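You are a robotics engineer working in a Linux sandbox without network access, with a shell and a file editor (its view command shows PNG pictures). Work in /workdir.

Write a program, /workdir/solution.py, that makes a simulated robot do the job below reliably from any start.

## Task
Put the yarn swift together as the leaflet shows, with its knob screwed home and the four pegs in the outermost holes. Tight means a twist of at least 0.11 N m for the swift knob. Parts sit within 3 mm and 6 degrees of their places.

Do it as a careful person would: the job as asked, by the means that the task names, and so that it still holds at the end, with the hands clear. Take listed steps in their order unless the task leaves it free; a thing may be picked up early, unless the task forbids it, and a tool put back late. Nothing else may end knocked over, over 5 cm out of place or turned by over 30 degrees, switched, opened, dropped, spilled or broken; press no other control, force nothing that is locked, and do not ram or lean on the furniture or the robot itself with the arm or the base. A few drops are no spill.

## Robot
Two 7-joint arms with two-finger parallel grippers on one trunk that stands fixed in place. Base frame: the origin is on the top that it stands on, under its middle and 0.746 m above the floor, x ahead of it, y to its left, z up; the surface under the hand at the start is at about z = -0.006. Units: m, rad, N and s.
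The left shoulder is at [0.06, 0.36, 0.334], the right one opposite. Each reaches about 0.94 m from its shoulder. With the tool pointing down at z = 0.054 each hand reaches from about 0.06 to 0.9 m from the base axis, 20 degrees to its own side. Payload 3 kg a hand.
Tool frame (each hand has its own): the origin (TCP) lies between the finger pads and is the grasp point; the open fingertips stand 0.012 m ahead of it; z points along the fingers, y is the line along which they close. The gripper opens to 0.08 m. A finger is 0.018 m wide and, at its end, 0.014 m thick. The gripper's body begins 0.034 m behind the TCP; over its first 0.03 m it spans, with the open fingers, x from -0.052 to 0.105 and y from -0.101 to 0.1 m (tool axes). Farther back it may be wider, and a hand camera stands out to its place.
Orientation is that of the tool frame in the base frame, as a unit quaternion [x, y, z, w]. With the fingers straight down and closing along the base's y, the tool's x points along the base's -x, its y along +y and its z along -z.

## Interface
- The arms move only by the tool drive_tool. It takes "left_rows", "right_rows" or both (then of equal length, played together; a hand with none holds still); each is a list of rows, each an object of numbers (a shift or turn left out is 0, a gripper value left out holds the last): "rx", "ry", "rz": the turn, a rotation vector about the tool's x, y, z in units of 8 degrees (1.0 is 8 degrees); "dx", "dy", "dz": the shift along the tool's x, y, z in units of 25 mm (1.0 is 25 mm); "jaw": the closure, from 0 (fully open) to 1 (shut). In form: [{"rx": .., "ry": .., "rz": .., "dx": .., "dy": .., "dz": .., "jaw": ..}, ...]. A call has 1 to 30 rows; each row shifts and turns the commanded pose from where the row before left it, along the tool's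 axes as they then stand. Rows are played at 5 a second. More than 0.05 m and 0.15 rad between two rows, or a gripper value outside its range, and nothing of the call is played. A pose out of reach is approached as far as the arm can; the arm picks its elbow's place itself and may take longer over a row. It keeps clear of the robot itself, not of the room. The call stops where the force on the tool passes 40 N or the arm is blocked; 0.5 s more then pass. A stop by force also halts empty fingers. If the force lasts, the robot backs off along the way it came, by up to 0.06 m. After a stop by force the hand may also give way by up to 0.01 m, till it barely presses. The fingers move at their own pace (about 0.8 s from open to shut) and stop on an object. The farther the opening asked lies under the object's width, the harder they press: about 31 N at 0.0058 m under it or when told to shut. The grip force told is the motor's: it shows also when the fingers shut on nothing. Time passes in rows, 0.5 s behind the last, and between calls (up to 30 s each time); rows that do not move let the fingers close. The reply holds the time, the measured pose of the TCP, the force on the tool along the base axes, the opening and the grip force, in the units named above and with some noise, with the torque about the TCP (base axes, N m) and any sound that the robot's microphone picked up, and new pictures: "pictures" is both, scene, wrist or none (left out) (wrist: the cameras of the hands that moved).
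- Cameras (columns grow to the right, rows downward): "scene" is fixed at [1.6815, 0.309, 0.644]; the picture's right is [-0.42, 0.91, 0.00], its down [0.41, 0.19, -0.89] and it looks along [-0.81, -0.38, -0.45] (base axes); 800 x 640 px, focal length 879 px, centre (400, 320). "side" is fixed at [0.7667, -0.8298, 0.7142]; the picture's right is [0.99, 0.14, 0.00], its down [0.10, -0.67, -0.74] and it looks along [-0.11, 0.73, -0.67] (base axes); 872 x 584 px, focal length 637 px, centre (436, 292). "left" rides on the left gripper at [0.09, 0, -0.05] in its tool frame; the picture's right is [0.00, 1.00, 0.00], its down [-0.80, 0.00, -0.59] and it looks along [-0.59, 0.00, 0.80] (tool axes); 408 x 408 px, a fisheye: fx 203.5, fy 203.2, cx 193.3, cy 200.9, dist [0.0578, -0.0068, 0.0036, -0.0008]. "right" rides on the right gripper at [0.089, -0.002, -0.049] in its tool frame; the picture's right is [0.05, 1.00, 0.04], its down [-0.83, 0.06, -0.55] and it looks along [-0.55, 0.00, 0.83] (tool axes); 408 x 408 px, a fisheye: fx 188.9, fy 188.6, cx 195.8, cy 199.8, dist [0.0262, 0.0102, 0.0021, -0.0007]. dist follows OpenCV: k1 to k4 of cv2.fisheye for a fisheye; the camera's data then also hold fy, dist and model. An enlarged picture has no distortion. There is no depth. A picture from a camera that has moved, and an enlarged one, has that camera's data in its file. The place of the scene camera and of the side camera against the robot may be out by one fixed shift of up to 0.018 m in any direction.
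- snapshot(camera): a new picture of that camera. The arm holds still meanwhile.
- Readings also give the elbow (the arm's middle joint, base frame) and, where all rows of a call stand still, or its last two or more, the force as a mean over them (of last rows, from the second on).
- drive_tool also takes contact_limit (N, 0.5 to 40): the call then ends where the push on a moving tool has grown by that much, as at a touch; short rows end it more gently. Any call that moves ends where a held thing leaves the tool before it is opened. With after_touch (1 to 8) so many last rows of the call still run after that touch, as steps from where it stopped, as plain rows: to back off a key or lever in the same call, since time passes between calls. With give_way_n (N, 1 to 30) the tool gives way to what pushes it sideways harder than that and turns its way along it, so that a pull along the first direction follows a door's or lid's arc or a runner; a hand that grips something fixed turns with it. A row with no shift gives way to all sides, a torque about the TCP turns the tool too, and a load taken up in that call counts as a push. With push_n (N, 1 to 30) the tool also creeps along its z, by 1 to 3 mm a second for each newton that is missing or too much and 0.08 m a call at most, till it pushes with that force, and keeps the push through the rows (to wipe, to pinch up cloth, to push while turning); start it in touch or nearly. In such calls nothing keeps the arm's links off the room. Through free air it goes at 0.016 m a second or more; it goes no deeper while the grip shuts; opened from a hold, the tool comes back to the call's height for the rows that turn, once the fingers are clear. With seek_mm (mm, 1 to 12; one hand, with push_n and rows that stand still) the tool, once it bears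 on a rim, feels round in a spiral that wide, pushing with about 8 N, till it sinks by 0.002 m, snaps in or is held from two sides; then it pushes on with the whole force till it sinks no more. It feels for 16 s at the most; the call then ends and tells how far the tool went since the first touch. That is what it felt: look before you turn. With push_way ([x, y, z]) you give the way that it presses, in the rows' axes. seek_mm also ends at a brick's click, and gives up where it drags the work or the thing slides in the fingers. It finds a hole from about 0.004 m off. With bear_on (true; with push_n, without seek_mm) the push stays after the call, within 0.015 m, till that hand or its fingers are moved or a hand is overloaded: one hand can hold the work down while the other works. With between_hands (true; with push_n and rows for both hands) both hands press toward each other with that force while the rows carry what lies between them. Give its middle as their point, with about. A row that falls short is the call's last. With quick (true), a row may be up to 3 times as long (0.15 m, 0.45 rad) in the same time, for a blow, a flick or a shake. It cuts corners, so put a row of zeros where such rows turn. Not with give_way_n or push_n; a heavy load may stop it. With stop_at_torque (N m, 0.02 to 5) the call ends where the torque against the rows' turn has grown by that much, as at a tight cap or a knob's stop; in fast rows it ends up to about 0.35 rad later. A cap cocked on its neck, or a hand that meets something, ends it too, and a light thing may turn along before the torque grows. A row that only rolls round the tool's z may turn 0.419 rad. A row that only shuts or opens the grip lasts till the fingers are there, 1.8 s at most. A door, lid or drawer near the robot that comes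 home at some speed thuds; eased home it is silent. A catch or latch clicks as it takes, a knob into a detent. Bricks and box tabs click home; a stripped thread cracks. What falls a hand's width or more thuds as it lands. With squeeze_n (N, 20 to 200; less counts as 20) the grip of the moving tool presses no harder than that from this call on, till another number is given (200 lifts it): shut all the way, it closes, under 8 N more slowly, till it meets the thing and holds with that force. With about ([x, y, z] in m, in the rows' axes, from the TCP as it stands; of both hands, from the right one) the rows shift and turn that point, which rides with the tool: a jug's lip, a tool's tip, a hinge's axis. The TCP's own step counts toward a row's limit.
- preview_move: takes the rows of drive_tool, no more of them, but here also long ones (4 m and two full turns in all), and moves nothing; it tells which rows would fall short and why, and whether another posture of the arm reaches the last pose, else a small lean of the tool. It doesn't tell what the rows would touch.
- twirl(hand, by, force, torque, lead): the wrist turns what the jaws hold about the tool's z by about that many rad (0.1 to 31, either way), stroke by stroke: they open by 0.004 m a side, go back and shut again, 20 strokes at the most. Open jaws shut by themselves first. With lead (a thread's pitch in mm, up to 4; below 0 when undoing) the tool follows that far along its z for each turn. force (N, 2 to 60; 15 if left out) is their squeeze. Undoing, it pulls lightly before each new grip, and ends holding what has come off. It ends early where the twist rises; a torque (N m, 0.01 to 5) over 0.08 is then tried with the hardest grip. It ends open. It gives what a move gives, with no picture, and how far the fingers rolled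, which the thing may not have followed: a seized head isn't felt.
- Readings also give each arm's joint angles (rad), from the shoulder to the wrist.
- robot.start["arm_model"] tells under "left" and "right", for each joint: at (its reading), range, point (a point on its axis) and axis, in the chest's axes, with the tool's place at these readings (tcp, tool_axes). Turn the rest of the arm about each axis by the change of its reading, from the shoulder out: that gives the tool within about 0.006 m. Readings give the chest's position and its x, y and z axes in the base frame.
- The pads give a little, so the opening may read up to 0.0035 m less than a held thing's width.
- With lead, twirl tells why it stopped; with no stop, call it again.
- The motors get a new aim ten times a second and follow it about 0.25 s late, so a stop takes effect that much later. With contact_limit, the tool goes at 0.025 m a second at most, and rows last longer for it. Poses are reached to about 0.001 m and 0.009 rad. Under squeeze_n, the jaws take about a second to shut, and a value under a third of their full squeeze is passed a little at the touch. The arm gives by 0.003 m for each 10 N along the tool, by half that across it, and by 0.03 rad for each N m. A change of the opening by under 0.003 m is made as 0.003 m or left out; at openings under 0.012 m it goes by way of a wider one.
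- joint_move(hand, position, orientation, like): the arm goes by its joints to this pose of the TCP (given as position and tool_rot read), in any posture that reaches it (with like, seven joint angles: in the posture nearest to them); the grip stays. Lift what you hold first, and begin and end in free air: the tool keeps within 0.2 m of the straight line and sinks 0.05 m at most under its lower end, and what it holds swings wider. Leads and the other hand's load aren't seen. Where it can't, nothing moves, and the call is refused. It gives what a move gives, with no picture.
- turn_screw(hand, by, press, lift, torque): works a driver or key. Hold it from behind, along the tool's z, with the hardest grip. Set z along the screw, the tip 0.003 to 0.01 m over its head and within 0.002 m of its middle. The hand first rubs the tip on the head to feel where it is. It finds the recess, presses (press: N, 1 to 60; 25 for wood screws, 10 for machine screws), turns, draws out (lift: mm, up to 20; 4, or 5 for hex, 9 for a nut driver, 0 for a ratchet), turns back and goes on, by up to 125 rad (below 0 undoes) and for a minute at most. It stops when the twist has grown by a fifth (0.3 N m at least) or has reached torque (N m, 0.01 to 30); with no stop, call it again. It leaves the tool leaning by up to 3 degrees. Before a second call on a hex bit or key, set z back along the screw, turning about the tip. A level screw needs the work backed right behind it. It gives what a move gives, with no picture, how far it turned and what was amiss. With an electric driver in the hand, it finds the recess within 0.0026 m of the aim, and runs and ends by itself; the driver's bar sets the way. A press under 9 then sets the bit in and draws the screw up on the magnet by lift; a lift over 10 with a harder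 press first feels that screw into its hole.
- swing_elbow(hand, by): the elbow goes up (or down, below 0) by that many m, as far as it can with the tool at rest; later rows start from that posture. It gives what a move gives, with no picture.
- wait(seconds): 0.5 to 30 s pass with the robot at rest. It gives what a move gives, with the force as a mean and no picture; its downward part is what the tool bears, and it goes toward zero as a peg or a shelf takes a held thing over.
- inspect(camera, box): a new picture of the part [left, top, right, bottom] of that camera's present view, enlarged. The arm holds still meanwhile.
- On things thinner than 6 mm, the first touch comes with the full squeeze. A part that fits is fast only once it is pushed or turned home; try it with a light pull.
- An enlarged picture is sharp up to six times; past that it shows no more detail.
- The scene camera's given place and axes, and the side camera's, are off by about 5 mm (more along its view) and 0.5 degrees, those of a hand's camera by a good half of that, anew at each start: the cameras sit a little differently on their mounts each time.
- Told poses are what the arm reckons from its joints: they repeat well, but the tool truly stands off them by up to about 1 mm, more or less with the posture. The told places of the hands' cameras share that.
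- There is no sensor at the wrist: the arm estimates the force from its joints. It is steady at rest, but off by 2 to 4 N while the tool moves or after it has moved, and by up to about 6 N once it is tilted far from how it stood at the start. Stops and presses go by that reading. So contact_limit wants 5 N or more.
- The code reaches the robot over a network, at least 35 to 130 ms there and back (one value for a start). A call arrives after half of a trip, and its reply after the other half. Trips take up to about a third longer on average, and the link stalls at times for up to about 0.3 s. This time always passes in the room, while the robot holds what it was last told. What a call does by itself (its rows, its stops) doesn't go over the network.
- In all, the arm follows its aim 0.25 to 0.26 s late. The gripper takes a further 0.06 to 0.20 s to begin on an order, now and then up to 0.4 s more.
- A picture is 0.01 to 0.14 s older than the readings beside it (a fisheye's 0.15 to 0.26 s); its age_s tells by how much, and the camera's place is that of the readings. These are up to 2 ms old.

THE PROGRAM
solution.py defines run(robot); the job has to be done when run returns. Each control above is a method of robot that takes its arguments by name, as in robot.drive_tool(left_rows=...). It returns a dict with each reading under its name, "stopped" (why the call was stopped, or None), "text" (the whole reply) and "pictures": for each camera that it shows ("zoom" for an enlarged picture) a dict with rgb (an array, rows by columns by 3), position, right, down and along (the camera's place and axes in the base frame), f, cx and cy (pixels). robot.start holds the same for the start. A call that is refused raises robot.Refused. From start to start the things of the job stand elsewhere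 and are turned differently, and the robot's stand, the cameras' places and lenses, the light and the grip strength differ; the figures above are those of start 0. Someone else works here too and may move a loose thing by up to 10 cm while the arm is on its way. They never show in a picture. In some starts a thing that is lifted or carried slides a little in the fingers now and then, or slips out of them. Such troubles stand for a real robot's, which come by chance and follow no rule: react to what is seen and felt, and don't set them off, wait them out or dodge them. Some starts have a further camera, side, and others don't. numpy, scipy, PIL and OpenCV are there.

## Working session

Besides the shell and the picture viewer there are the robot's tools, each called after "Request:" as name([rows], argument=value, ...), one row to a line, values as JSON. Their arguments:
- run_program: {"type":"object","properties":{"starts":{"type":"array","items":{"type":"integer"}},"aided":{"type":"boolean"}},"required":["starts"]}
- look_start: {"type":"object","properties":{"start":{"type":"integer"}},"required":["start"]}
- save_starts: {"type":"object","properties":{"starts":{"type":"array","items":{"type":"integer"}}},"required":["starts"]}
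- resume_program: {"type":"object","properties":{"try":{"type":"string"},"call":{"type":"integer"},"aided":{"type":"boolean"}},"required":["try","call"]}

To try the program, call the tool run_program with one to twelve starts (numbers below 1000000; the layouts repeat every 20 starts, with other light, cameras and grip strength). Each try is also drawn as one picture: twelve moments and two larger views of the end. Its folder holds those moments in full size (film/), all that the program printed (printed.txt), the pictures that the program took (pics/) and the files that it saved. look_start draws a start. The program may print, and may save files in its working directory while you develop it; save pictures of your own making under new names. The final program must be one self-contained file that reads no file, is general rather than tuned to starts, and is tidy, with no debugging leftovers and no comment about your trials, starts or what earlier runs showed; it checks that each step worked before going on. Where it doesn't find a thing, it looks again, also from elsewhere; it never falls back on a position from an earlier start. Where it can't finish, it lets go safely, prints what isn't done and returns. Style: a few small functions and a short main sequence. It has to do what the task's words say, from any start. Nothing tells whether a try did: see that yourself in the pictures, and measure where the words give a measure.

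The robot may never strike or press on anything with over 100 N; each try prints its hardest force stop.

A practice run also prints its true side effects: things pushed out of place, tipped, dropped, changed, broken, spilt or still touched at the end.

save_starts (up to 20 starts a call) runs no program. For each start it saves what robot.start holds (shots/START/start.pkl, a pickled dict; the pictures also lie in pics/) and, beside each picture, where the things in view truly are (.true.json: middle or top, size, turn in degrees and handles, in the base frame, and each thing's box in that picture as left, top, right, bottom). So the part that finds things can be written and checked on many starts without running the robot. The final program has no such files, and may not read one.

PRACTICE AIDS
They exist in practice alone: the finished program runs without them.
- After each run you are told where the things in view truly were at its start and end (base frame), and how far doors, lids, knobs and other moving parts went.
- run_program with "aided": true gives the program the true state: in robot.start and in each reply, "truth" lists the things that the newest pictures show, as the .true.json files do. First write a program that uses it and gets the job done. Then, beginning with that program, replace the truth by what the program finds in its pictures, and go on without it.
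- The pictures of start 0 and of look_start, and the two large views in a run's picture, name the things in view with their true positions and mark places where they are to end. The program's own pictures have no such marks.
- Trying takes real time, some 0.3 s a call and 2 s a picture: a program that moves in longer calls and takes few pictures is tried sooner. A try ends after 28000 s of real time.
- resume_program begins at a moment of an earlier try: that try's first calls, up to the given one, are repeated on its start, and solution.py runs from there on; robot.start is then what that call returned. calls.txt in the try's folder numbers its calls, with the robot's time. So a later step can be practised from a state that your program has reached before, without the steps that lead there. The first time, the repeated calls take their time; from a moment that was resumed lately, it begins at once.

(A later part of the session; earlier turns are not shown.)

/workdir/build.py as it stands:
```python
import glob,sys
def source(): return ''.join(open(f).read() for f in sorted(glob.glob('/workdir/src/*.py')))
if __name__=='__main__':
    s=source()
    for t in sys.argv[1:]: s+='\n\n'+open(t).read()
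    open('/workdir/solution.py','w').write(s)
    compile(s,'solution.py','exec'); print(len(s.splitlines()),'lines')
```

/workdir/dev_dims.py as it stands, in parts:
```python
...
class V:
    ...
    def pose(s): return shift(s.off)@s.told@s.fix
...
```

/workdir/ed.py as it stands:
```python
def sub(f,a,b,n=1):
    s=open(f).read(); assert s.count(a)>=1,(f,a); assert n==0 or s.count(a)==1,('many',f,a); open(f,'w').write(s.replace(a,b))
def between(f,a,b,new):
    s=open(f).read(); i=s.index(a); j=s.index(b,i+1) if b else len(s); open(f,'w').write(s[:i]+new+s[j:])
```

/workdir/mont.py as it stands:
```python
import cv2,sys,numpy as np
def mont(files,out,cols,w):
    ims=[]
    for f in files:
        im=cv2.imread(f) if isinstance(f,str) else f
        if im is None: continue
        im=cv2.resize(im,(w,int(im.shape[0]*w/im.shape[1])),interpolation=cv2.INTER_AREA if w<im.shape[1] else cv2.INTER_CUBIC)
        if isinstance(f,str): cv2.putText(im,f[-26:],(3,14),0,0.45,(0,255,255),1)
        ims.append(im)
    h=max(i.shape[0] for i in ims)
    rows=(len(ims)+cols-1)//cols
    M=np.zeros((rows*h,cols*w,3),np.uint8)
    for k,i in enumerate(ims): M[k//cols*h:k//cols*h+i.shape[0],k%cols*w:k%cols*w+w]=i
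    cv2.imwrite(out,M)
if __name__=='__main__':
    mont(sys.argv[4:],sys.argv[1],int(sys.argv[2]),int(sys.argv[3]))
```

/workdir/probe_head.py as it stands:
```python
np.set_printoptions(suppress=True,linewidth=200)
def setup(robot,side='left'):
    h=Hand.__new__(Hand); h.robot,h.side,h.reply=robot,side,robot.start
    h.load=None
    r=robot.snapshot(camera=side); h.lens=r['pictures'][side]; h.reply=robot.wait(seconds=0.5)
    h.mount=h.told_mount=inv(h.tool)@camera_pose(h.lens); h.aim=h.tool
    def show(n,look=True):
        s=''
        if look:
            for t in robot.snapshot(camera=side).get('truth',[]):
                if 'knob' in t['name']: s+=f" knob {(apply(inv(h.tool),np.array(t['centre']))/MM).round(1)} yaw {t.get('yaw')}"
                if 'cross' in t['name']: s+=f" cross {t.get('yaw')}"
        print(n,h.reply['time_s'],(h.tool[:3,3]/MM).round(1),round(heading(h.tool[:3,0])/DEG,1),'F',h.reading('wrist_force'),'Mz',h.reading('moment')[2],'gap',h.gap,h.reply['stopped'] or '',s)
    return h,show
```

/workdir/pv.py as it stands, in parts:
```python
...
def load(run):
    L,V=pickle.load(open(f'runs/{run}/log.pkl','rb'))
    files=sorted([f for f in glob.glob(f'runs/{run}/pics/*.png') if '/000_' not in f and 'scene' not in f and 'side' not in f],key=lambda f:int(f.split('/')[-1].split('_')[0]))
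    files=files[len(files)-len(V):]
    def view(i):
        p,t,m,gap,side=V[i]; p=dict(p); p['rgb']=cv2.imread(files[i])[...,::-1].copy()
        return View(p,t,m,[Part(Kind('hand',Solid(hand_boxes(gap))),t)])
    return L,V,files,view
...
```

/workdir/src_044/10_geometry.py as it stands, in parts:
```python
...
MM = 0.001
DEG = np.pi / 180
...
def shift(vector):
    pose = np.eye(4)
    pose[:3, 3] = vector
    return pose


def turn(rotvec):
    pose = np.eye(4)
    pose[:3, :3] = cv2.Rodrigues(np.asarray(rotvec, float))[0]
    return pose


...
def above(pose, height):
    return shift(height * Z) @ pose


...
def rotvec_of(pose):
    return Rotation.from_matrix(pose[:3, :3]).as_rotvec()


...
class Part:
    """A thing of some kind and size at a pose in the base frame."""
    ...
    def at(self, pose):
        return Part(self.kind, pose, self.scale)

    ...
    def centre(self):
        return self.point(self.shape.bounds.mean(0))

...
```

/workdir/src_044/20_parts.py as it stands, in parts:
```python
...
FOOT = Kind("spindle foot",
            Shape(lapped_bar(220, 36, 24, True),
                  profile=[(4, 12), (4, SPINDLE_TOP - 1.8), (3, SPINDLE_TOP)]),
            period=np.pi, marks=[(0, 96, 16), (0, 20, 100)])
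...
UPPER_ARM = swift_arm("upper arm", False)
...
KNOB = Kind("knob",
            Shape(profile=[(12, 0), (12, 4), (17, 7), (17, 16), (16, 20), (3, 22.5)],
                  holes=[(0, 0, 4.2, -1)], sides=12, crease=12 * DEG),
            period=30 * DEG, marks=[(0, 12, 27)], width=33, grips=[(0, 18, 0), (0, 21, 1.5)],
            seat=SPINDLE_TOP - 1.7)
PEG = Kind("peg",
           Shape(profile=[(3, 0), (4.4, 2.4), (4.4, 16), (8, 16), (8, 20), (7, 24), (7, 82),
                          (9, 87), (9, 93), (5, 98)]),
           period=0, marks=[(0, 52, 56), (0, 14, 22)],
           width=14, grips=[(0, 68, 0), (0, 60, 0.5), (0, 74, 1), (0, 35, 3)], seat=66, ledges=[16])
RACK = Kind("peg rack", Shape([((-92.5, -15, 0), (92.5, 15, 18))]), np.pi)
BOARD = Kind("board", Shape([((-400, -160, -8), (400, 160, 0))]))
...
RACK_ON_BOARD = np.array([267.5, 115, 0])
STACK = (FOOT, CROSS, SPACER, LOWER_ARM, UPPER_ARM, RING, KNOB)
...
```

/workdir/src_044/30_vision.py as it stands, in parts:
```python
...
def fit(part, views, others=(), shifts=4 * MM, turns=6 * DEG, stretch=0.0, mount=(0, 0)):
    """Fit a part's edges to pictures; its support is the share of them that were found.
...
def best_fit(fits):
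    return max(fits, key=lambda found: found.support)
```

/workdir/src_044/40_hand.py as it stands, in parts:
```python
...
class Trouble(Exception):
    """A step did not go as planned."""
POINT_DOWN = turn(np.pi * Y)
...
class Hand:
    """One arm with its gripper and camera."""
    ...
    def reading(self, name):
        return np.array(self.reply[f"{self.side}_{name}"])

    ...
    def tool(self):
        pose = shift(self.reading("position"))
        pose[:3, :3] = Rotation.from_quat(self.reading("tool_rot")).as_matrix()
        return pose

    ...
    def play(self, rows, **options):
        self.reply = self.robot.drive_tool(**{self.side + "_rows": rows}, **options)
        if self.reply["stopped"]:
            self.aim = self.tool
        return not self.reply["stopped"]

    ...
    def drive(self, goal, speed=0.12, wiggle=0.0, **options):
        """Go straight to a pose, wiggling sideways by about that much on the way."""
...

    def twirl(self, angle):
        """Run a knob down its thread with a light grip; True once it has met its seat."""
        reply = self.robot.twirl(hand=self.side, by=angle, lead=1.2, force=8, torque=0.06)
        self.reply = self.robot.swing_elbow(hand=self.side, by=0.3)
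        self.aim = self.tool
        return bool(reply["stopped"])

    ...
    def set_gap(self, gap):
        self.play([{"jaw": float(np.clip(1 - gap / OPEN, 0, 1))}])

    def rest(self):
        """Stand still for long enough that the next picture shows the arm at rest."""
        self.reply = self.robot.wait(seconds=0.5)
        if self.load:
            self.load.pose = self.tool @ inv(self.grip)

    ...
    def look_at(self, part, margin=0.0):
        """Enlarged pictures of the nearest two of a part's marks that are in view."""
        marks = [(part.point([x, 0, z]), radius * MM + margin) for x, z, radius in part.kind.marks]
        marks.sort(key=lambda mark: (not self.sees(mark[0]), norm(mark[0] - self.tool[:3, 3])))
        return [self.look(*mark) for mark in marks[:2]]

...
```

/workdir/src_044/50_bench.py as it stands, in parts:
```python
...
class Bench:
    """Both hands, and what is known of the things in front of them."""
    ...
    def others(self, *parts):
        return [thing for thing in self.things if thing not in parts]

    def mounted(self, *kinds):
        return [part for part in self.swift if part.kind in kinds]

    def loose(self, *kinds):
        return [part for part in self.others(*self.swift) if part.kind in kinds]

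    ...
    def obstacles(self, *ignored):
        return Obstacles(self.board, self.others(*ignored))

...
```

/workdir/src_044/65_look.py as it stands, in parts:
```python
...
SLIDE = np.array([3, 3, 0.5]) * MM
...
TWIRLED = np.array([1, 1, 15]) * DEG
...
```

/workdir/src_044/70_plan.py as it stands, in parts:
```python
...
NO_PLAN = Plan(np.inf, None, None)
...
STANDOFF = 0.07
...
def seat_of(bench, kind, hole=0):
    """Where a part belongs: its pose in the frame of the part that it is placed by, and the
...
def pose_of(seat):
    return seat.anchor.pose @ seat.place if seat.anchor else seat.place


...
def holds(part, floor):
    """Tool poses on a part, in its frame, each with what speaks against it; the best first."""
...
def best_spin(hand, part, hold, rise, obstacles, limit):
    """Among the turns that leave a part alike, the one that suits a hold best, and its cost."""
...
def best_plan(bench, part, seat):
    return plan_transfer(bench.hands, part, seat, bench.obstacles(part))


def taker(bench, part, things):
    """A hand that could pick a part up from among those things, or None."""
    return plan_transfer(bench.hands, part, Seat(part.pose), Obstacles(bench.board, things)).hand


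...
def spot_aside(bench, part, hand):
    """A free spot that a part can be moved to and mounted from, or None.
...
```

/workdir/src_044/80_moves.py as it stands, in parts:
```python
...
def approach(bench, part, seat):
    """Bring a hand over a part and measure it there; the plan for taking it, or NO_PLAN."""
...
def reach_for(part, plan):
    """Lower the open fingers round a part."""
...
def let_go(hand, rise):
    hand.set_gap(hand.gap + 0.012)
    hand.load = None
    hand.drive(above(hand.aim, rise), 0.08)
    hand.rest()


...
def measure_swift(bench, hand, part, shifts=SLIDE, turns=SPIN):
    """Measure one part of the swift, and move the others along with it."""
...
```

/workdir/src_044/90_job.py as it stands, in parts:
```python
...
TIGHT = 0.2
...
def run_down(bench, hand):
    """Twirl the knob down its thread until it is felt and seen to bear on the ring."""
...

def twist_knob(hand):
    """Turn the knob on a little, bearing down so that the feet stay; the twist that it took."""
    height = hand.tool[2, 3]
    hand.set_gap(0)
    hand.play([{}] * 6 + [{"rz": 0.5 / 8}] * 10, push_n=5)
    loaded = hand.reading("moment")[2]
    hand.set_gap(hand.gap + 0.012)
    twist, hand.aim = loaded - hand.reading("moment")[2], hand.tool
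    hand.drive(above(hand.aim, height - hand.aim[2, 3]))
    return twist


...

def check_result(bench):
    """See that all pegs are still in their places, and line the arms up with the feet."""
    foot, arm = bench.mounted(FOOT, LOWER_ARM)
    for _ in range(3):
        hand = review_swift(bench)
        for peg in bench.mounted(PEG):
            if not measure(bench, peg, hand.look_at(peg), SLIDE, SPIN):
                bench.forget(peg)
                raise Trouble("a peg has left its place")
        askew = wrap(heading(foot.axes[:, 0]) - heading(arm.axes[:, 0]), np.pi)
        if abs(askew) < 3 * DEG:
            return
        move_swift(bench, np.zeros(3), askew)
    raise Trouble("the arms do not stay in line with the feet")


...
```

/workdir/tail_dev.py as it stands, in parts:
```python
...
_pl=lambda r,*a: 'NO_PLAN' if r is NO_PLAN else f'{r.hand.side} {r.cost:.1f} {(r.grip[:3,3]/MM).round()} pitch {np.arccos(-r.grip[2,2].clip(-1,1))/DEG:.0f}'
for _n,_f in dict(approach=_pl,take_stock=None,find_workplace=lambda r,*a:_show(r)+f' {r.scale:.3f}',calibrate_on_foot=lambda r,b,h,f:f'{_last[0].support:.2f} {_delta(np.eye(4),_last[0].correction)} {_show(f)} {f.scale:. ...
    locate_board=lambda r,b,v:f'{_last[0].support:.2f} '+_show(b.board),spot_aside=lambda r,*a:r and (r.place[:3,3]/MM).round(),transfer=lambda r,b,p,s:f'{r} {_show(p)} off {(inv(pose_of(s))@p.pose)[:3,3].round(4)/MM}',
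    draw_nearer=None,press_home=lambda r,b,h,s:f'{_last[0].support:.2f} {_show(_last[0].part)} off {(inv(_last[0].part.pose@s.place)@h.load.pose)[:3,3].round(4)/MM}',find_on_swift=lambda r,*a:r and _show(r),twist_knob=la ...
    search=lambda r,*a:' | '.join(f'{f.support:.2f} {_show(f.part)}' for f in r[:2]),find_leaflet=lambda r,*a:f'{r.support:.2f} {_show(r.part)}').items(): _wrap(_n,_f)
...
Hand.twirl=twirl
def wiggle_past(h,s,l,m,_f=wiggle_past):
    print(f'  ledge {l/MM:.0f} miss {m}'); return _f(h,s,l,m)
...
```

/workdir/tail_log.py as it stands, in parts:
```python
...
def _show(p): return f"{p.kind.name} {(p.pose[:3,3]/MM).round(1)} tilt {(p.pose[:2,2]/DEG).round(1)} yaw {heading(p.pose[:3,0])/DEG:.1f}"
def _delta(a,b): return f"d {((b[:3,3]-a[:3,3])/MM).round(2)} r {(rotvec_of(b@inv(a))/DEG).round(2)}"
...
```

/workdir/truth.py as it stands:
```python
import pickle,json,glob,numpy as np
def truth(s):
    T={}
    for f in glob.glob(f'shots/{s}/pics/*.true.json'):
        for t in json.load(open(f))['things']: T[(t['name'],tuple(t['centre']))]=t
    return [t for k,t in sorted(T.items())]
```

Request:
resume_program(try="044_start617", call=506, aided=true)

```text
start 617: the program ran to its end; ended at 977 s after 58 calls; force stops 1, the hardest at 69 N; side effects: the hand isn't clear of swift ring; picture: runs/047_start617/film.png
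truly, at the start (base frame, m): cross foot middle [0.306, -0.243, 0.015], turned -130.0 degrees; turned spacer middle [0.726, -0.306, 0.018], turned 16.0 degrees; swift arm middle [0.495, -0.368, 0.016], turned 91.0 degrees; swift arm middle [0.839, -0.042, 0.016], turned -137.0 degrees; nylon ring middle [0.405, -0.296, 0.011], turned -124.0 degrees; skein peg middle [0.689, 0.067, 0.055], turned 7.0 degrees; skein peg middle [0.718, 0.097, 0.055], turned 133.0 degrees; skein peg middle [0.747, 0.127, 0.055], turned -132.0 degrees; skein peg middle [0.776, 0.157, 0.055], turned -125.0 degrees; swift knob middle [0.778, -0.233, 0.015], turned 0.0 degrees; spindle foot middle [0.613, -0.119, 0.054], turned 46.0 degrees; green project board middle [0.637, -0.142, 0.012], turned 46.0 degrees; yarn swift leaflet middle [0.341, 0.089, 0.132], turned 40.0 degrees
truly, at the end (base frame, m): cross foot middle [0.609, -0.122, 0.018], turned 130.0 degrees; turned spacer middle [0.609, -0.123, 0.048], turned 25.0 degrees; swift arm middle [0.609, -0.122, 0.075], turned 40.0 degrees; swift arm middle [0.609, -0.122, 0.075], turned 130.0 degrees; nylon ring middle [0.609, -0.123, 0.087], turned -115.0 degrees; skein peg middle [0.689, 0.067, 0.055], turned 7.0 degrees; skein peg middle [0.718, 0.097, 0.055], turned 133.0 degrees; skein peg middle [0.747, 0.127, 0.055], turned -132.0 degrees; skein peg middle [0.776, 0.157, 0.055], turned -125.0 degrees; swift knob middle [0.609, -0.122, 0.103], turned 166.0 degrees; spindle foot middle [0.609, -0.122, 0.054], turned 40.0 degrees; green project board middle [0.637, -0.142, 0.012], turned 46.0 degrees; yarn swift leaflet middle [0.341, 0.089, 0.132], turned 40.0 degrees
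start 924.7 [ 613.2 -120.4  101.9] 75.5 F [ 0.7 -0.2 -0.8] Mz -0.06 gap 0.0431   cross 131.0 knob [-0.2 -6.3 -1.1] yaw 167.0
down 926.3 [ 614.8 -122.6  101.7] 74.7 F [-0.8 -0.4 15.2] Mz 0.1 gap 0.0433   cross 131.0 knob [ 0.  -6.  -1.3] yaw 166.0
  open 931.7 [ 611.  -121.2  101.7] 74.9 F [2.7 1.5 0. ] Mz 0.08 gap 0.0431   cross 131.0 knob [-0.4 -6.1 -1.3] yaw 167.0
tilt [0. 1. 0.] 10 933.9 [ 612.6 -122.   102. ] 75.0 F [-2.9 -0.4 25.6] Mz -0.01 gap 0.0438   cross 130.0 knob [-0.6 -6.6 -1.1] yaw 167.0
  open 938.0 [ 610.2 -122.9   98.5] 74.8 F [1.  0.1 0.6] Mz 0.13 gap 0.0437   cross 130.0 knob [ 0.7 -3.3 -4.4] yaw 167.0
tilt [0. 1. 0.] -10 940.7 [ 614.1 -119.8   97.2] 75.6 F [-1.2  2.4  4.4] Mz 0.06 gap 0.0437   cross 130.0 knob [-4.8 -6.3 -5.1] yaw 167.0
  open 945.7 [ 613.6 -119.9  100.8] 75.6 F [-0.9  0.4  0.7] Mz -0.1 gap 0.0435   cross 130.0 knob [-3.4 -4.9 -2.2] yaw 167.0
tilt [1. 0. 0.] 8 947.9 [ 614.6 -120.5   98.9] 75.5 F [-0.6 -1.1  1.8] Mz -0.18 gap 0.0442   cross 130.0 knob [-3.1 -6.5 -3.3] yaw 167.0
  open 952.8 [ 613.7 -120.1  101.4] 75.4 F [-1.3  0.   0.1] Mz -0.14 gap 0.0437   cross 130.0 knob [-3.3 -5.  -1.6] yaw 166.0
tilt [1. 0. 0.] -8 955.0 [ 612.7 -120.    99.8] 75.4 F [-4.1  2.9  7.3] Mz -0.15 gap 0.0442   cross 130.0 knob [-2.9 -2.6 -3.6] yaw 166.0
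  open 959.9 [ 614.3 -119.7  101.1] 75.5 F [-0.5 -0.3 -0.3] Mz -0.2 gap 0.0435   cross 130.0 knob [-3.6 -4.6 -1.9] yaw 166.0
spin 15 963.8 [ 614.2 -119.5   96.4] 60.4 F [ 0.2 -0.7  0.6] Mz 0.01 gap 0.0435   cross 130.0 knob [-4.8 -3.3 -6.6] yaw 166.0
  open 968.9 [ 614.2 -119.5  101.2] 60.4 F [-0.5  1.5 -0.5] Mz -0.02 gap 0.0428   cross 130.0 knob [-4.7 -3.3 -1.8] yaw 166.0
spin -15 972.7 [ 614.2 -119.6   96. ] 75.7 F [-0.8  1.2  0.5] Mz -0.22 gap 0.0428   cross 130.0 knob [-3.6 -4.4 -7. ] yaw 166.0
  open 976.9 [ 613.8 -119.4  101.7] 75.7 F [-0.3  0.   0.3] Mz -0.15 gap 0.0435   cross 130.0 knob [-3.7 -4.  -1.3] yaw 166.0
```

```bash
cd /workdir && cat > tail_probe.py <<'E'
def run(robot):
    h,show=setup(robot)
    home=h.tool
    def test():
        h.aim=h.tool; h.drive(home,0.01); h.set_gap(0); h.set_gap(h.gap+0.012); h.rest(); show('  open')
    show('start')
    for push in (10,20,30):
        for key,amp in (('rz',1),('ry',0.3)):
            h.play([{}]*6+[{key:amp/8*s} for s in [1]*6+[-1]*12+[1]*6],push_n=push); show(f'{push} {key}'); test()
E
python build.py probe_head.py tail_probe.py
```

```text
1975 lines
```

Request:
resume_program(try="044_start617", call=506, aided=true)

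```text
start 617: the program ran to its end; ended at 995 s after 45 calls; force stops 0; side effects: swift arm0 is still touched; picture: runs/048_start617/film.png
truly, at the start (base frame, m): cross foot middle [0.306, -0.243, 0.015], turned -130.0 degrees; turned spacer middle [0.726, -0.306, 0.018], turned 16.0 degrees; swift arm middle [0.495, -0.368, 0.016], turned 91.0 degrees; swift arm middle [0.839, -0.042, 0.016], turned -137.0 degrees; nylon ring middle [0.405, -0.296, 0.011], turned -124.0 degrees; skein peg middle [0.689, 0.067, 0.055], turned 7.0 degrees; skein peg middle [0.718, 0.097, 0.055], turned 133.0 degrees; skein peg middle [0.747, 0.127, 0.055], turned -132.0 degrees; skein peg middle [0.776, 0.157, 0.055], turned -125.0 degrees; swift knob middle [0.778, -0.233, 0.015], turned 0.0 degrees; spindle foot middle [0.613, -0.119, 0.054], turned 46.0 degrees; green project board middle [0.637, -0.142, 0.012], turned 46.0 degrees; yarn swift leaflet middle [0.341, 0.089, 0.132], turned 40.0 degrees
truly, at the end (base frame, m): cross foot middle [0.612, -0.123, 0.018], turned 131.0 degrees; turned spacer middle [0.612, -0.123, 0.048], turned 31.0 degrees; swift arm middle [0.612, -0.123, 0.075], turned 43.0 degrees; swift arm middle [0.612, -0.123, 0.075], turned 131.0 degrees; nylon ring middle [0.612, -0.123, 0.087], turned -115.0 degrees; skein peg middle [0.69, 0.066, 0.055], turned 7.0 degrees; skein peg middle [0.719, 0.096, 0.055], turned 133.0 degrees; skein peg middle [0.748, 0.127, 0.055], turned -132.0 degrees; skein peg middle [0.777, 0.157, 0.055], turned -125.0 degrees; swift knob middle [0.612, -0.123, 0.103], turned 166.0 degrees; spindle foot middle [0.612, -0.123, 0.054], turned 40.0 degrees; green project board middle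 [0.638, -0.142, 0.012], turned 46.0 degrees; yarn swift leaflet middle [0.341, 0.089, 0.132], turned 40.0 degrees
start 924.7 [ 613.2 -120.4  101.9] 75.5 F [ 0.5 -0.1 -0.8] Mz -0.06 gap 0.0431   cross 131.0 knob [-0.2 -6.3 -1.1] yaw 167.0
10 rz 931.3 [ 612.8 -122.3   95.8] 74.6 F [-0.7 -1.7  8. ] Mz 0.14 gap 0.0435   cross 131.0 knob [ 0.2 -4.  -7.2] yaw 167.0
  open 936.1 [ 613.5 -119.1   96.2] 75.0 F [-0.7  1.   0.8] Mz 0.2 gap 0.0437   cross 131.0 knob [-3.  -3.8 -6.8] yaw 167.0
10 ry 942.8 [ 613.9 -119.6   96. ] 75.4 F [-1.1  0.3  9.5] Mz 0.04 gap 0.044   cross 131.0 knob [-2.3 -3.4 -7. ] yaw 167.0
  open 947.4 [ 611.1 -120.7   96.2] 75.3 F [0.2 1.6 1. ] Mz -0.03 gap 0.0437   cross 131.0 knob [-1.6 -0.7 -6.8] yaw 167.0
20 rz 954.0 [ 612.7 -122.4   96. ] 75.5 F [-2.9  2.3 19.1] Mz -0.1 gap 0.0447   cross 131.0 knob [-0.3 -2.7 -7. ] yaw 167.0
  open 959.4 [ 610.2 -121.2   96. ] 75.5 F [ 0.7 -1.4  0.8] Mz -0.25 gap 0.0437   cross 131.0 knob [-0.8  0.  -7. ] yaw 166.0
20 ry 966.0 [ 611.9 -122.7   95.9] 75.1 F [-5.4  5.  20.3] Mz -0.16 gap 0.0444   cross 131.0 knob [ 0.5 -1.  -7.1] yaw 166.0
  open 971.6 [ 611.7 -121.3   96.1] 75.6 F [-0.1  0.9  0.4] Mz -0.1 gap 0.0435   cross 131.0 knob [-0.9 -0.4 -6.9] yaw 166.0
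30 rz 978.4 [ 614.4 -122.8   95.8] 76.0 F [-6.9  4.  31.8] Mz 0.18 gap 0.0447   cross 131.0 knob [-0.8 -2.3 -7.2] yaw 166.0
  open 983.7 [ 611.4 -121.8   96. ] 75.0 F [ 0.3 -1.1 -0.5] Mz -0.04 gap 0.0437   cross 131.0 knob [-0.3 -0.3 -7. ] yaw 166.0
30 ry 990.3 [ 613.4 -123.5   95.9] 74.9 F [-8.2  5.4 30.8] Mz -0.01 gap 0.0447   cross 131.0 knob [ 0.1 -1.5 -7.1] yaw 166.0
  open 995.4 [ 611.7 -123.    96.1] 75.8 F [ 0.1 -0.1 -1.3] Mz -0.1 gap 0.0437   cross 131.0 knob [ 0.1  0.3 -6.9] yaw 166.0
```

```bash
cd /workdir && for d in runs/043_start* runs/042_start*; do echo -n "$d: "; awk '/>> twist_knob/{if(!f)printf "[%s] ",last; f=1} /drive/{match($0,/\[[^]]*\]/); s=substr($0,RSTART+1,RLENGTH-2); n=split(s,a," "); last=a[n]} /<< twist_knob/{printf "%s(%s) ",last,$3}' $d/printed.txt; echo; done; grep -A12 -m1 '>> twist_knob' runs/043_start501/printed.txt | cut -c1-160
```

```text
runs/043_start500: [108.] 108.(0.15) 105.(0.16) 103.(0.19) 101.(0.4) 
runs/043_start501: [108.] 108.(0.08) 106.(0.12) 106.(0.18) 103.(0.18) 101.(0.2) 99.(0.55) 
runs/043_start502: [115.] 115.(0.19) 115.(0.14) 113.(0.2) 112.(0.18) 110.(0.45) 
runs/043_start503: [106.] 106.(0.13) 102.(0.19) 102.(0.2) 100.(0.42) 
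runs/043_start506: [105.] 106.(0.1) 104.(-0.04) 102.(0.08) 101.(0.17) 101.(0.18) 99.(0.2) 99.(0.45) 
runs/043_start508: [109.] 108.(0.13) 106.(0.15) 106.(0.23) 106.(0.17) 105.(0.26) 
runs/043_start510: [105.] 104.(0.08) 102.(0.11) 102.(0.18) 102.(0.2) 100.(0.24) 99.(0.41) 
runs/043_start512: [108.] 108.(0.09) 105.(0.15) 105.(0.15) 103.(0.19) 100.(0.21) 98.(0.43) 
runs/043_start514: [99.] 99.(0.07) 96.(0.15) 93.(0.17) 90.(0.1) 87.(0.59) 
runs/043_start515: [112.] 113.(0.1) 111.(0.0) 110.(0.11) 107.(0.02) 107.(0.18) 106.(0.2) 104.(0.11) 104.(0.58) 
runs/043_start516: [105.] 105.(0.09) 104.(0.06) 103.(0.09) 103.(0.06) 100.(0.14) 97.(0.2) 97.(0.16) 97.(0.45) 
runs/043_start517: [109.] 109.(0.13) 105.(0.16) 103.(0.14) 100.(0.17) 98.(0.26) 96.(0.26) 
runs/042_start401: [108.] 108.(0.12) 107.(0.17) 107.(0.18) 105.(0.12) 105.(0.39) 
runs/042_start403: [106.] 106.(0.1) 103.(0.13) 100.(0.15) 100.(0.17) 97.(0.4) 
runs/042_start404: [104.] 104.(0.11) 102.(0.25) 102.(0.14) 99.(0.23) 98.(0.45) 
runs/042_start405: [108.] 108.(0.05) 108.(0.18) 108.(0.18) 107.(0.19) 106.(0.21) 105.(0.15) 106.(0.15) 105.(0.44) 
runs/042_start407: [113.] 112.(0.11) 110.(0.12) 110.(0.17) 109.(0.06) 109.(-0.07) 106.(0.16) 104.(0.27) 104.(0.31) 102.(0.59) 
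runs/042_start409: [102.] 103.(0.16) 103.(0.17) 100.(0.26) 97.(0.19) 95.(0.43) 
runs/042_start411: [106.] 105.(0.13) 103.(0.18) 102.(0.15) 102.(0.29) 102.(0.31) 
runs/042_start413: [105.] 105.(0.12) 102.(0.11) 100.(0.14) 98.(0.19) 96.(0.3) 97.(0.27) 
runs/042_start414: [100.] 100.(-0.11) 100.(0.12) 98.(0.2) 95.(0.17) 92.(0.16) 91.(0.43) 
runs/042_start417: [109.] 109.(0.11) 106.(0.08) 105.(0.14) 102.(0.18) 100.(0.18) 97.(0.4) 
runs/042_start418: [108.] 108.(0.13) 105.(0.13) 103.(0.18) 102.(0.25) 102.(0.48) 
runs/042_start419: [109.] 109.(0.11) 106.(0.09) 103.(0.15) 100.(0.18) 96.(0.15) 96.(0.34) 
>> twist_knob
  t981.6 gap 0.0 -> 31.9 grip 24.1 F [-1.5  0.1  0.5] 
  t986.9 gap 43.9 -> 43.9 grip 0.1 F [-1.9  0.   0.5] 
  t987.7 drive right True [ 737. -100.  108.] d [ 0.   0.4 -2.4] r [-0.   -0.   -0.51] F [-1.3 -0.3  0.3] gap 43.9  
<< twist_knob 0.08 cpu 0.0
>> twist_knob
  t989.2 gap 0.0 -> 32.1 grip 24.0 F [-1.9 -0.1  0.3] 
  t994.0 gap 44.1 -> 44.1 grip 0.0 F [-1.4  0.5 -0.6] 
  t994.9 drive right True [736. -99. 106.] d [0.1 0.  0.4] r [-0.  -0.  -0.1] F [-1.8  0.6 -0.3] gap 44.1  
<< twist_knob 0.12 cpu 0.0
>> twist_knob
  t996.1 gap 0.0 -> 32.1 grip 24.5 F [-1.4  0.4 -0.2] 
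  t1001.4 gap 44.1 -> 44.1 grip 0.2 F [-2.5 -0.2  0.4] 
```

```bash
cd /workdir && cat lib.py | head -40; grep -l 'spot_aside' t*.py e*.py; ls -t t[0-9]*.py | head -5; cat $(grep -l 'spot_aside' t[0-9]*.py | tail -1) | head -70; ls shots | head -30 | tr '\n' ' '
```

```text
import glob,pickle,time,sys
for _f in sorted(glob.glob('/workdir/src/*.py')): exec(compile(open(_f).read(),_f,'exec'))
from mont import mont
from truth import truth
np.set_printoptions(suppress=True,linewidth=200)
def draw(parts,view,k=2,camera=None,im=None,col=(255,255,0),others=()):
    if im is None: im=cv2.resize(view.picture['rgb'][...,::-1],None,fx=k,fy=k,interpolation=cv2.INTER_CUBIC)
    camera=view.camera if camera is None else camera
    for part in parts:
        P=part.point(part.shape.points[part.outline(camera[:3,3],[*view.blockers,*others])])
        uv,ok=project(view.picture,camera,P)
        for u in uv[ok]: cv2.circle(im,tuple((((u+.5)*k-.5)*16).astype(int).tolist()),20,col,-1,cv2.LINE_AA,4)
    return im
KINDS={'spindle foot':FOOT,'cross foot':CROSS,'turned spacer':SPACER,'nylon ring':RING,'swift knob':KNOB,'skein peg':PEG}
def true_part(t,scale):
    k=KINDS.get(t['name'])
    if t['name']=='swift arm': k=LOWER_ARM if t['tilt']<90 else UPPER_ARM
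    if k is None: return None
    return Part(k,shift(t['centre'])@turn(Z*t['yaw']*DEG)@shift(-k.shape.bounds.mean(0)*scale*MM),scale)
def true_parts(T):
    sc=[t['size'][0]/0.8 for t in T if 'board' in t['name']][0]
    return [p for p in (true_part(t,sc) for t in T) if p]
def show(p): return f"{p.kind.name} pos {(p.pose[:3,3]/MM).round(1)} tilt {(p.pose[:2,2]/DEG).round(1)} yaw {heading(p.pose[:3,0])/DEG:.1f} sc {p.scale:.4f}"
def load_survey(s):
    d=pickle.load(open(sorted(glob.glob(f'runs/01[01]_start{s}/survey.pkl'))[-1],'rb'))
    mk=lambda p,t,m,side: View(p,t,m,[Part(Kind('hand',Solid(hand_boxes(0.08))),t)])
    return [mk(*v) for v in d['views']],[mk(*v) for v in d['whole']],d['board'],d['start']
tail_dev.py
e1.py
e3.py
e6.py
e8.py
t23.py
t22.py
t21.py
t20.py
t24.py
0 1 10 1001 1017 11 12 13 14 15 16 17 18 19 2 20 21 22 24 3 33 37 4 41 5 500013 57 6 7 77777 
```

View /workdir/runs/044_start605/film.png

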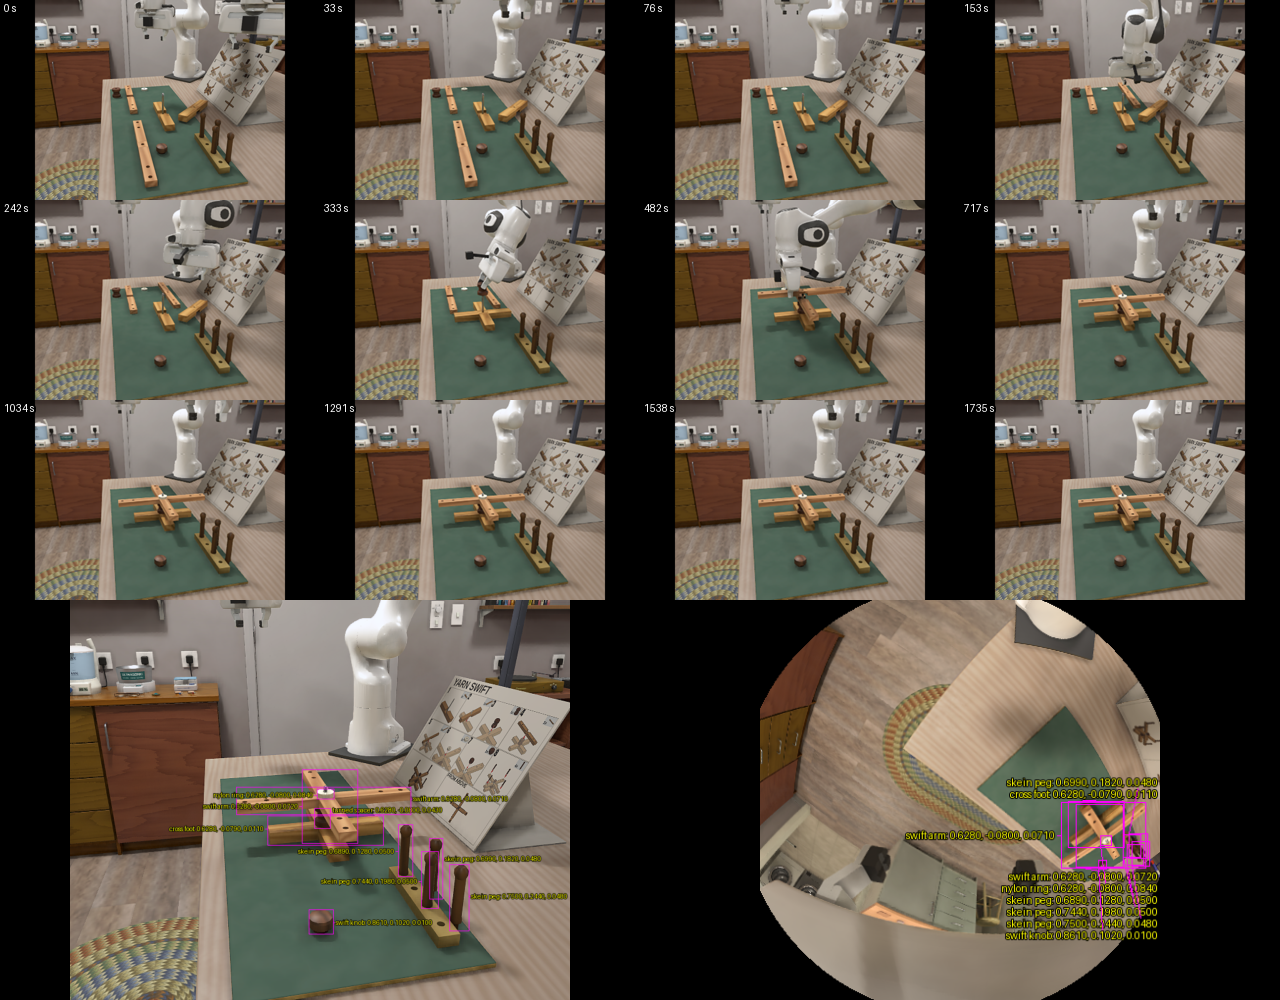

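```bash
cd /workdir && cat e8.py | head -60; echo ------; head -50 e1.py
```

```text
from ed import *
sub('src/90_job.py','TIGHT = 0.17','TIGHT = 0.2')
sub('src/90_job.py','until the twist has read high enough three times','until the last four twists average high enough')
sub('src/90_job.py','while sum(twist >= TIGHT for twist in twists) < 3:','while sum(twists[-4:]) < 4 * TIGHT:')
sub('src/90_job.py','''    """See that the knob and all pegs are in their places, and line the arms up with the feet."""
''','''    """See that all pegs are still in their places, and line the arms up with the feet."""
''')
sub('src/90_job.py','''        for part in bench.mounted(KNOB, PEG):
            if not is_seen(bench, part, hand.look_at(part)):
                raise Trouble(f"a {part.kind.name} has left its place")
''','''        for peg in bench.mounted(PEG):
            if not measure(bench, peg, hand.look_at(peg), SLIDE, SPIN):
                bench.forget(peg)
                raise Trouble("a peg has left its place")
''')
sub('src/90_job.py','range(12)','range(20)')
sub('src/65_look.py','''        views = hand.look_at(guesses[0], 0.02)
        found = best_fit(fit(guess, views, bench.things, turns=turns)
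                         for guess in guesses for turns in (SPIN, TWIRLED))
''','''        measure_swift(bench, hand, seat.anchor)
        guesses = [Part(kind, above(pose_of(seat), height), bench.board.scale) for height in (0, *seat.ledges)]
        views = hand.look_at(guesses[0], 0.02)
        found = best_fit(fit(guess, views, bench.things, turns=turns)
                         for guess in guesses for turns in (SPIN, TWIRLED))
''')
sub('src/65_look.py','''        guesses = [Part(kind, above(pose_of(seat), height), bench.board.scale) for height in (0, *seat.ledges)]
        hand = bench.nearest_hand(guesses[0].centre)
        go_to_view(bench, hand, guesses[0].centre, 0.17)
''','''        centre = Part(kind, pose_of(seat)).centre
        hand = bench.nearest_hand(centre)
        go_to_view(bench, hand, centre, 0.17)
''')
sub('src/80_moves.py','''    wiggle_past(hand, seat, mouth, 0)
    for misses''','''    if not is_stuck(peg, seat):
        wiggle_past(hand, seat, mouth, 0)
    for misses''')
sub('src/70_plan.py','min(0.012, 0.9 * room(0 * offset, 0))','min(0.012, 0.5 * room(0 * offset, 0))')
between('src/70_plan.py','def spot_aside',None,'''def spot_aside(bench, part, hand):
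    """A free spot that a part can be moved to and mounted from, or None.

    A fallen knob or spacer that cannot be stood up is let go leaning, to topple upright,
    or else is laid so that this can be done next.
    """
    def leaning(pose, degrees):
        return pose @ resting(part.kind, degrees * DEG, part.scale).pose

    def can_move(thing, pose):
        return plan_transfer(bench.hands, thing, Seat(pose), obstacles) is not NO_PLAN

    spots, obstacles = free_spots(bench, part, hand)[:90], bench.obstacles(part)
    for lean in (0, 30, 90, 110) if is_fallen(part) and part.kind is not PEG else (0,):
        for pose in spots:
            if (can_move(part, leaning(pose, lean)) and is_handy(bench, part, pose)
                    and (lean < 90 or can_move(part.at(leaning(pose, 90)), leaning(pose, 30)))):
                return Seat(leaning(pose, lean))
    return None
''')
------
from ed import *
sub('src/50_bench.py','''    """The pose lifted to a height and drawn in until it is within reach."""
    pose = above(pose, height - pose[2, 3])
    inward = unit((hand.shoulder - pose[:3, 3]) * [1, 1, 0])
    drawn_in = (shift(inward * 0.02 * step) @ pose for step in range(10))
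    return next((stop for stop in drawn_in if hand.arm.solve(stop) is not None), pose)
''','''    """The pose lifted to a height, and drawn in or turned until it is within reach."""
    pose = above(pose, height - pose[2, 3])
    inward = unit((hand.shoulder - pose[:3, 3]) * [1, 1, 0])
    stops = (shift(inward * 0.02 * step) @ pose @ turn(spin * Z)
             for step in range(10) for spin in (0, 0.2, -0.2))
    return next((stop for stop in stops if hand.arm.solve(stop) is not None), pose)
''')
sub('src/40_hand.py','''    def sees(self, point):''','''    def twist(self):
        """The torque on the tool about the vertical, as a mean of several readings."""
        return np.mean([self.robot.wait(seconds=0.5)[f"{self.side}_moment"][2] for _ in range(3)])

    def sees(self, point):''')
f='src/80_moves.py'
sub(f,'''def approach(bench, part, seat):''','''def confirm(bench, hand, part):
    """Measure a part from where the hand is; the pictures. A loose part that is gone is forgotten."""
    hand.rest()
    views = hand.look_at(part, 0.008)
    if not measure(bench, part, views):
        if part not in bench.swift:
            bench.forget(part)
        raise Trouble(f"the {part.kind.name} is not where it was")
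    return views


def approach(bench, part, seat):''')
between(f,'''        hand.rest()
        views = hand.look_at(part, 0.008)
        if not measure(bench, part, views):
            if part not in''','''        grasp, obstacles = part.pose @ plan.grip''','''        lay_down(bench, part, confirm(bench, hand, part))
''')
between(f,'def take(part, plan):','def check_load','''def take(bench, part, plan):
    """Grip a part, once the camera has seen that it is still between the fingers."""
    hand = plan.hand
    reach_for(part, plan)
    confirm(bench, hand, part)
    hand.set_gap(0)
    if abs(hand.gap - part.kind.width * part.scale * MM) > 3.5 * MM:
        raise Trouble(f"the fingers missed the {part.kind.name}")
    hand.load, hand.grip, hand.source = part, plan.grip, hand.aim


def let_go(hand, rise):
    hand.set_gap(hand.gap + 0.012)
    hand.load = None
```

```bash
cd /workdir && sed -n '/^def find_leaflet/,/^$/p;/^def resting/,/^$/p' src/60_search.py; cat > t30.py <<'E'
from lib import *
class R: pass
def mk(layout,board,yaw,foot,pegs,sc=0.99):
    r=R(); r.start=pickle.load(open(f'shots/{layout}/start.pkl','rb')); b=Bench(r)
    b.board=Part(BOARD,shift([*board,0])@turn(yaw*DEG*Z),sc)
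    f=Part(FOOT,shift([*foot,0])@turn(yaw*DEG*Z),sc); b.swift=[f]
    b.things=[f,Part(RACK,b.board.pose@shift(RACK_ON_BOARD*sc*MM),sc)]+[Part(PEG,shift([*p,0.002]),sc) for p in pegs]
    for k in STACK[1:-1]:
        p=Part(k,pose_of(seat_of(b,k)),sc); b.swift.append(p); b.things.append(p)
    return b
if __name__=='__main__':
    b=mk(5,(0.656,-0.1),52,(0.628,-0.079),[(0.689,0.128),(0.699,0.182),(0.744,0.198),(0.75,0.244)])
    k=Part(KNOB,shift([0.861,0.102,0])@turn(116*DEG*Z),0.99); b.things.append(k)
    print('direct',best_plan(b,k,seat_of(b,KNOB)).cost)
    h=taker(b,k,b.others(k)); print('taker',h and h.side)
    ob=b.obstacles(k)
    for c,hold in holds(k,ob.floor):
        print(round(c,2),round(rotvec_of(hold@inv(POINT_DOWN))[1]/DEG),round(hold[2,3]/MM),[round(best_spin(x,k,hold,STANDOFF,ob,np.inf)[0],1) for x in b.hands])
    if h: print(spot_aside(b,k,h))
E
python t30.py
```

```text
def find_leaflet(board, views):
    """The leaflet: the best fit among the places round the board where a panel is paler
    than the table along its lower edge and its sides."""
    model = Part(LEAFLET, shift(-8 * MM * Z) @ turn(-LEAFLET_LEAN * X))
    paths = (np.array([(x, 0, 200), (x, 0, z), (0, 0, z), (-x, 0, z), (-x, 0, 200)])
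             for x, z in ((192, 20), (228, -16)))
    rims = [model.point(np.vstack(np.linspace(path[:-1], path[1:], 6))) for path in paths]

def resting(kind, roll, scale):
    """A part rolled onto one of its sides, lying at the origin."""
    part = Part(kind, turn(roll * X), scale)
    return part.at(shift(-np.r_[part.centre[:2], part.cloud[:, 2].min()]) @ part.pose)

direct inf
taker left
0.0 0 18 [inf, inf]
0.25 -15 18 [inf, inf]
0.25 15 18 [inf, inf]
1.0 -30 18 [inf, inf]
1.0 30 18 [inf, np.float64(1.1)]
1.5 0 21 [inf, inf]
1.75 -15 21 [inf, np.float64(2.7)]
1.75 15 21 [inf, np.float64(2.7)]
2.25 -45 18 [inf, inf]
2.25 45 18 [inf, inf]
2.5 -30 21 [inf, inf]
2.5 30 21 [inf, np.float64(1.0)]
3.75 -45 21 [inf, inf]
3.75 45 21 [inf, inf]
4.0 -60 18 [inf, inf]
4.0 60 18 [inf, inf]
5.5 -60 21 [inf, inf]
5.5 60 21 [inf, inf]
Seat(place=array([[ 0.61566148, -0.78801075,  0.        ,  0.4446105 ],
       [ 0.78801075,  0.61566148,  0.        , -0.18864807],
       [ 0.        ,  0.        ,  1.        ,  0.        ],
       [ 0.        ,  0.        ,  0.        ,  1.        ]]), anchor=None, ledges=())
```

```bash
cd /workdir && sed -n 440,560p runs/044_start605/calls.txt | awk '{printf "%s:%d %s| ", $1,$2,substr($4,1,5)}'; echo; ls runs/044_start605/pics | grep png | sort -n | awk -F_ '$1>470 && $1<620' | tr '\n' ' ' | sed 's/.png//g; s/_zoom//g'
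```

```text
440:660 inspe| 441:660 inspe| 442:660 snaps| 443:663 joint| 444:664 wait| 445:664 inspe| 446:664 inspe| 447:664 snaps| 448:667 joint| 449:668 wait| 450:668 inspe| 451:668 inspe| 452:668 snaps| 453:671 joint| 454:676 joint| 455:677 wait| 456:677 inspe| 457:677 inspe| 458:677 snaps| 459:679 joint| 460:680 wait| 461:680 inspe| 462:680 inspe| 463:680 snaps| 464:681 joint| 465:682 wait| 466:683 inspe| 467:683 inspe| 468:683 snaps| 469:684 joint| 470:685 wait| 471:686 inspe| 472:686 inspe| 473:686 snaps| 474:717 wait| 475:718 wait| 476:721 joint| 477:724 joint| 478:725 wait| 479:725 inspe| 480:725 inspe| 481:725 snaps| 482:727 joint| 483:728 wait| 484:728 inspe| 485:728 inspe| 486:728 snaps| 487:730 joint| 488:731 wait| 489:731 inspe| 490:731 inspe| 491:732 snaps| 492:734 joint| 493:738 joint| 494:739 wait| 495:739 inspe| 496:739 inspe| 497:739 snaps| 498:741 joint| 499:742 wait| 500:742 inspe| 501:742 inspe| 502:742 snaps| 503:744 joint| 504:745 wait| 505:745 inspe| 506:745 inspe| 507:745 snaps| 508:748 joint| 509:749 wait| 510:749 inspe| 511:749 inspe| 512:749 snaps| 513:780 wait| 514:781 wait| 515:784 joint| 516:786 joint| 517:787 wait| 518:787 inspe| 519:787 inspe| 520:788 snaps| 521:790 joint| 522:791 wait| 523:791 inspe| 524:791 inspe| 525:791 snaps| 526:794 joint| 527:795 wait| 528:795 inspe| 529:795 inspe| 530:795 snaps| 531:798 joint| 532:802 joint| 533:803 wait| 534:803 inspe| 535:803 inspe| 536:803 snaps| 537:805 joint| 538:806 wait| 539:807 inspe| 540:807 inspe| 541:807 snaps| 542:808 joint| 543:809 wait| 544:809 inspe| 545:809 inspe| 546:809 snaps| 547:811 joint| 548:812 wait| 549:812 inspe| 550:812 inspe| 551:812 snaps| 552:843 wait| 553:844 wait| 554:848 joint| 555:850 joint| 556:851 wait| 557:851 inspe| 558:851 inspe| 559:851 snaps| 560:853 joint|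 
473 474 475_left 482 483 484_right 487 488 489_right 492 493 494_right 498 499 500_left 503 504 505_left 508 509 510_left 513 514 515_left 522 523 524_right 527 528 529_right 532 533 534_right 538 539 540_left 543 544 545_left 548 549 550_left 553 554 555_left 562 563 564_right 567 568 569_right 572 573 574_right 578 579 580_left 583 584 585_left 588 589 590_left 593 594 595_left 602 603 604_right 607 608 609_right 612 613 614_right 618 619 
```

```bash
cd /workdir && cat > e12.py <<'E'
from ed import *
sub('src/40_hand.py','''    def twirl(self, angle):''','''    def bear_and_turn(self, degrees, force):
        """Press down with that force, and then turn about the tool's axis."""
        self.play([{}] * 6 + [{"rz": degrees / 8 / 10}] * 10, push_n=force)

    def settle_at(self, height):
        """Come back to a height by the readings, as pressing leaves the tool's aim lower."""
        for _ in range(2):
            self.aim = self.tool
            self.drive(above(self.aim, height - self.aim[2, 3]))

    def twirl(self, angle):''')
between('src/90_job.py','def twist_knob','def check_result','''def tighten(hand):
    """Turn the knob on by small steps, bearing down so that the feet stay, until the twists
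    that the last four took average high enough."""
    height, twists = hand.tool[2, 3], []
    while sum(twists[-4:]) < 4 * TIGHT:
        if len(twists) == 20:
            raise Trouble("the knob does not get tight")
        hand.set_gap(0)
        hand.bear_and_turn(5, force=5)
        loaded = hand.reading("moment")[2]
        hand.set_gap(hand.gap + 0.012)
        twists.append(loaded - hand.reading("moment")[2])
        hand.settle_at(height)


def leave_knob(hand, knob):
    """Raise the open fingers off the knob; if it clings to a pad, set it down and pry it loose."""
    height, rise = hand.tool[2, 3], 0.012
    for force in (10, 15, 20):
        hand.settle_at(height + rise)
        hand.rest()
        under = knob.at(shift((hand.tool[:3, 3] - knob.centre) * [1, 1, 0]) @ knob.pose)
        views = hand.look_at(under, rise)
        found = best_fit(fit(under.at(shift(aside * hand.tool[:3, 1] + up * Z) @ under.pose), views,
                             shifts=SLIDE, turns=TWIRLED)
                         for aside in (-6 * MM, 0, 6 * MM) for up in (0, rise))
        if found.part.centre[2] < knob.centre[2] + rise / 2:
            return
        hand.drive(above(hand.aim, -rise), 0.01, contact_limit=15)
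        hand.bear_and_turn(8, force)
    hand.settle_at(height)
    raise Trouble("the knob clings to a finger")


def screw_home(bench):
    """Run the knob down its thread, tighten it and take the hand off it."""
    arm, knob = bench.mounted(UPPER_ARM, KNOB)
    plan = approach(bench, knob, seat_of(bench, KNOB))
    if plan is NO_PLAN:
        raise Trouble("the knob cannot be reached")
    reach_for(knob, plan)
    try:
        run_down(bench, plan.hand)
        tighten(plan.hand)
    finally:
        leave_knob(plan.hand, knob)
    bench.tight = True
    let_go(plan.hand, STANDOFF)
    if not measure_swift(bench, plan.hand, arm, turns=TWIRLED):
        raise Trouble("the swift has turned with its knob")


''')
sub('tail_dev.py','twist_knob=lambda r,*a:round(r,2),',"tighten=None,leave_knob=lambda r,h,k:f'{_last[0].support:.2f} {_delta(k.pose,_last[0].part.pose)}',")
sub('tail_dev.py','def wiggle_past(h','''_M=[0]
def bear_and_turn(self,d,force,_f=Hand.bear_and_turn):
    _f(self,d,force); _M[0]=self.reading('moment')[2]
    if force>5: print('Looking again: PRY',force,f'{_last[0].support:.2f}',_M[0],self.reading('wrist_force'))
Hand.bear_and_turn=bear_and_turn
def settle_at(self,h,_f=Hand.settle_at):
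    if _M[0] is not None: print('<< twist_knob',round(_M[0]-self.reading('moment')[2],2))
    _M[0]=None; _f(self,h)
Hand.settle_at=settle_at
def wiggle_past(h''')
sub('tail_dev.py','take_stock=None',"take_stock=lambda r,b:' | '.join(_show(p) for p in b.others(*b.swift))")
E
python e12.py && cat > tail_probe.py <<'E'
def run(robot):
    h,show=setup(robot)
    show('start')
    knob=Part(KNOB,shift([0.6125,-0.1205,0.103-0.0109])@turn(160*DEG*Z),0.965)
    f=globals()['best_fit']
    def bf(fits):
        fits=list(fits); print([(round(x.support,2),(x.part.centre/MM).round(1).tolist()) for x in fits]); return f(fits)
    globals()['best_fit']=bf
    b=Hand.bear_and_turn
    def bt(s,d,force): b(s,d,force); show(f'pry {force}')
    Hand.bear_and_turn=bt
    try: leave_knob(h,knob)
    except Trouble as t: print(t)
    show('left'); let_go(h,STANDOFF); show('up')
E
python build.py probe_head.py tail_probe.py
```

```text
2011 lines
```

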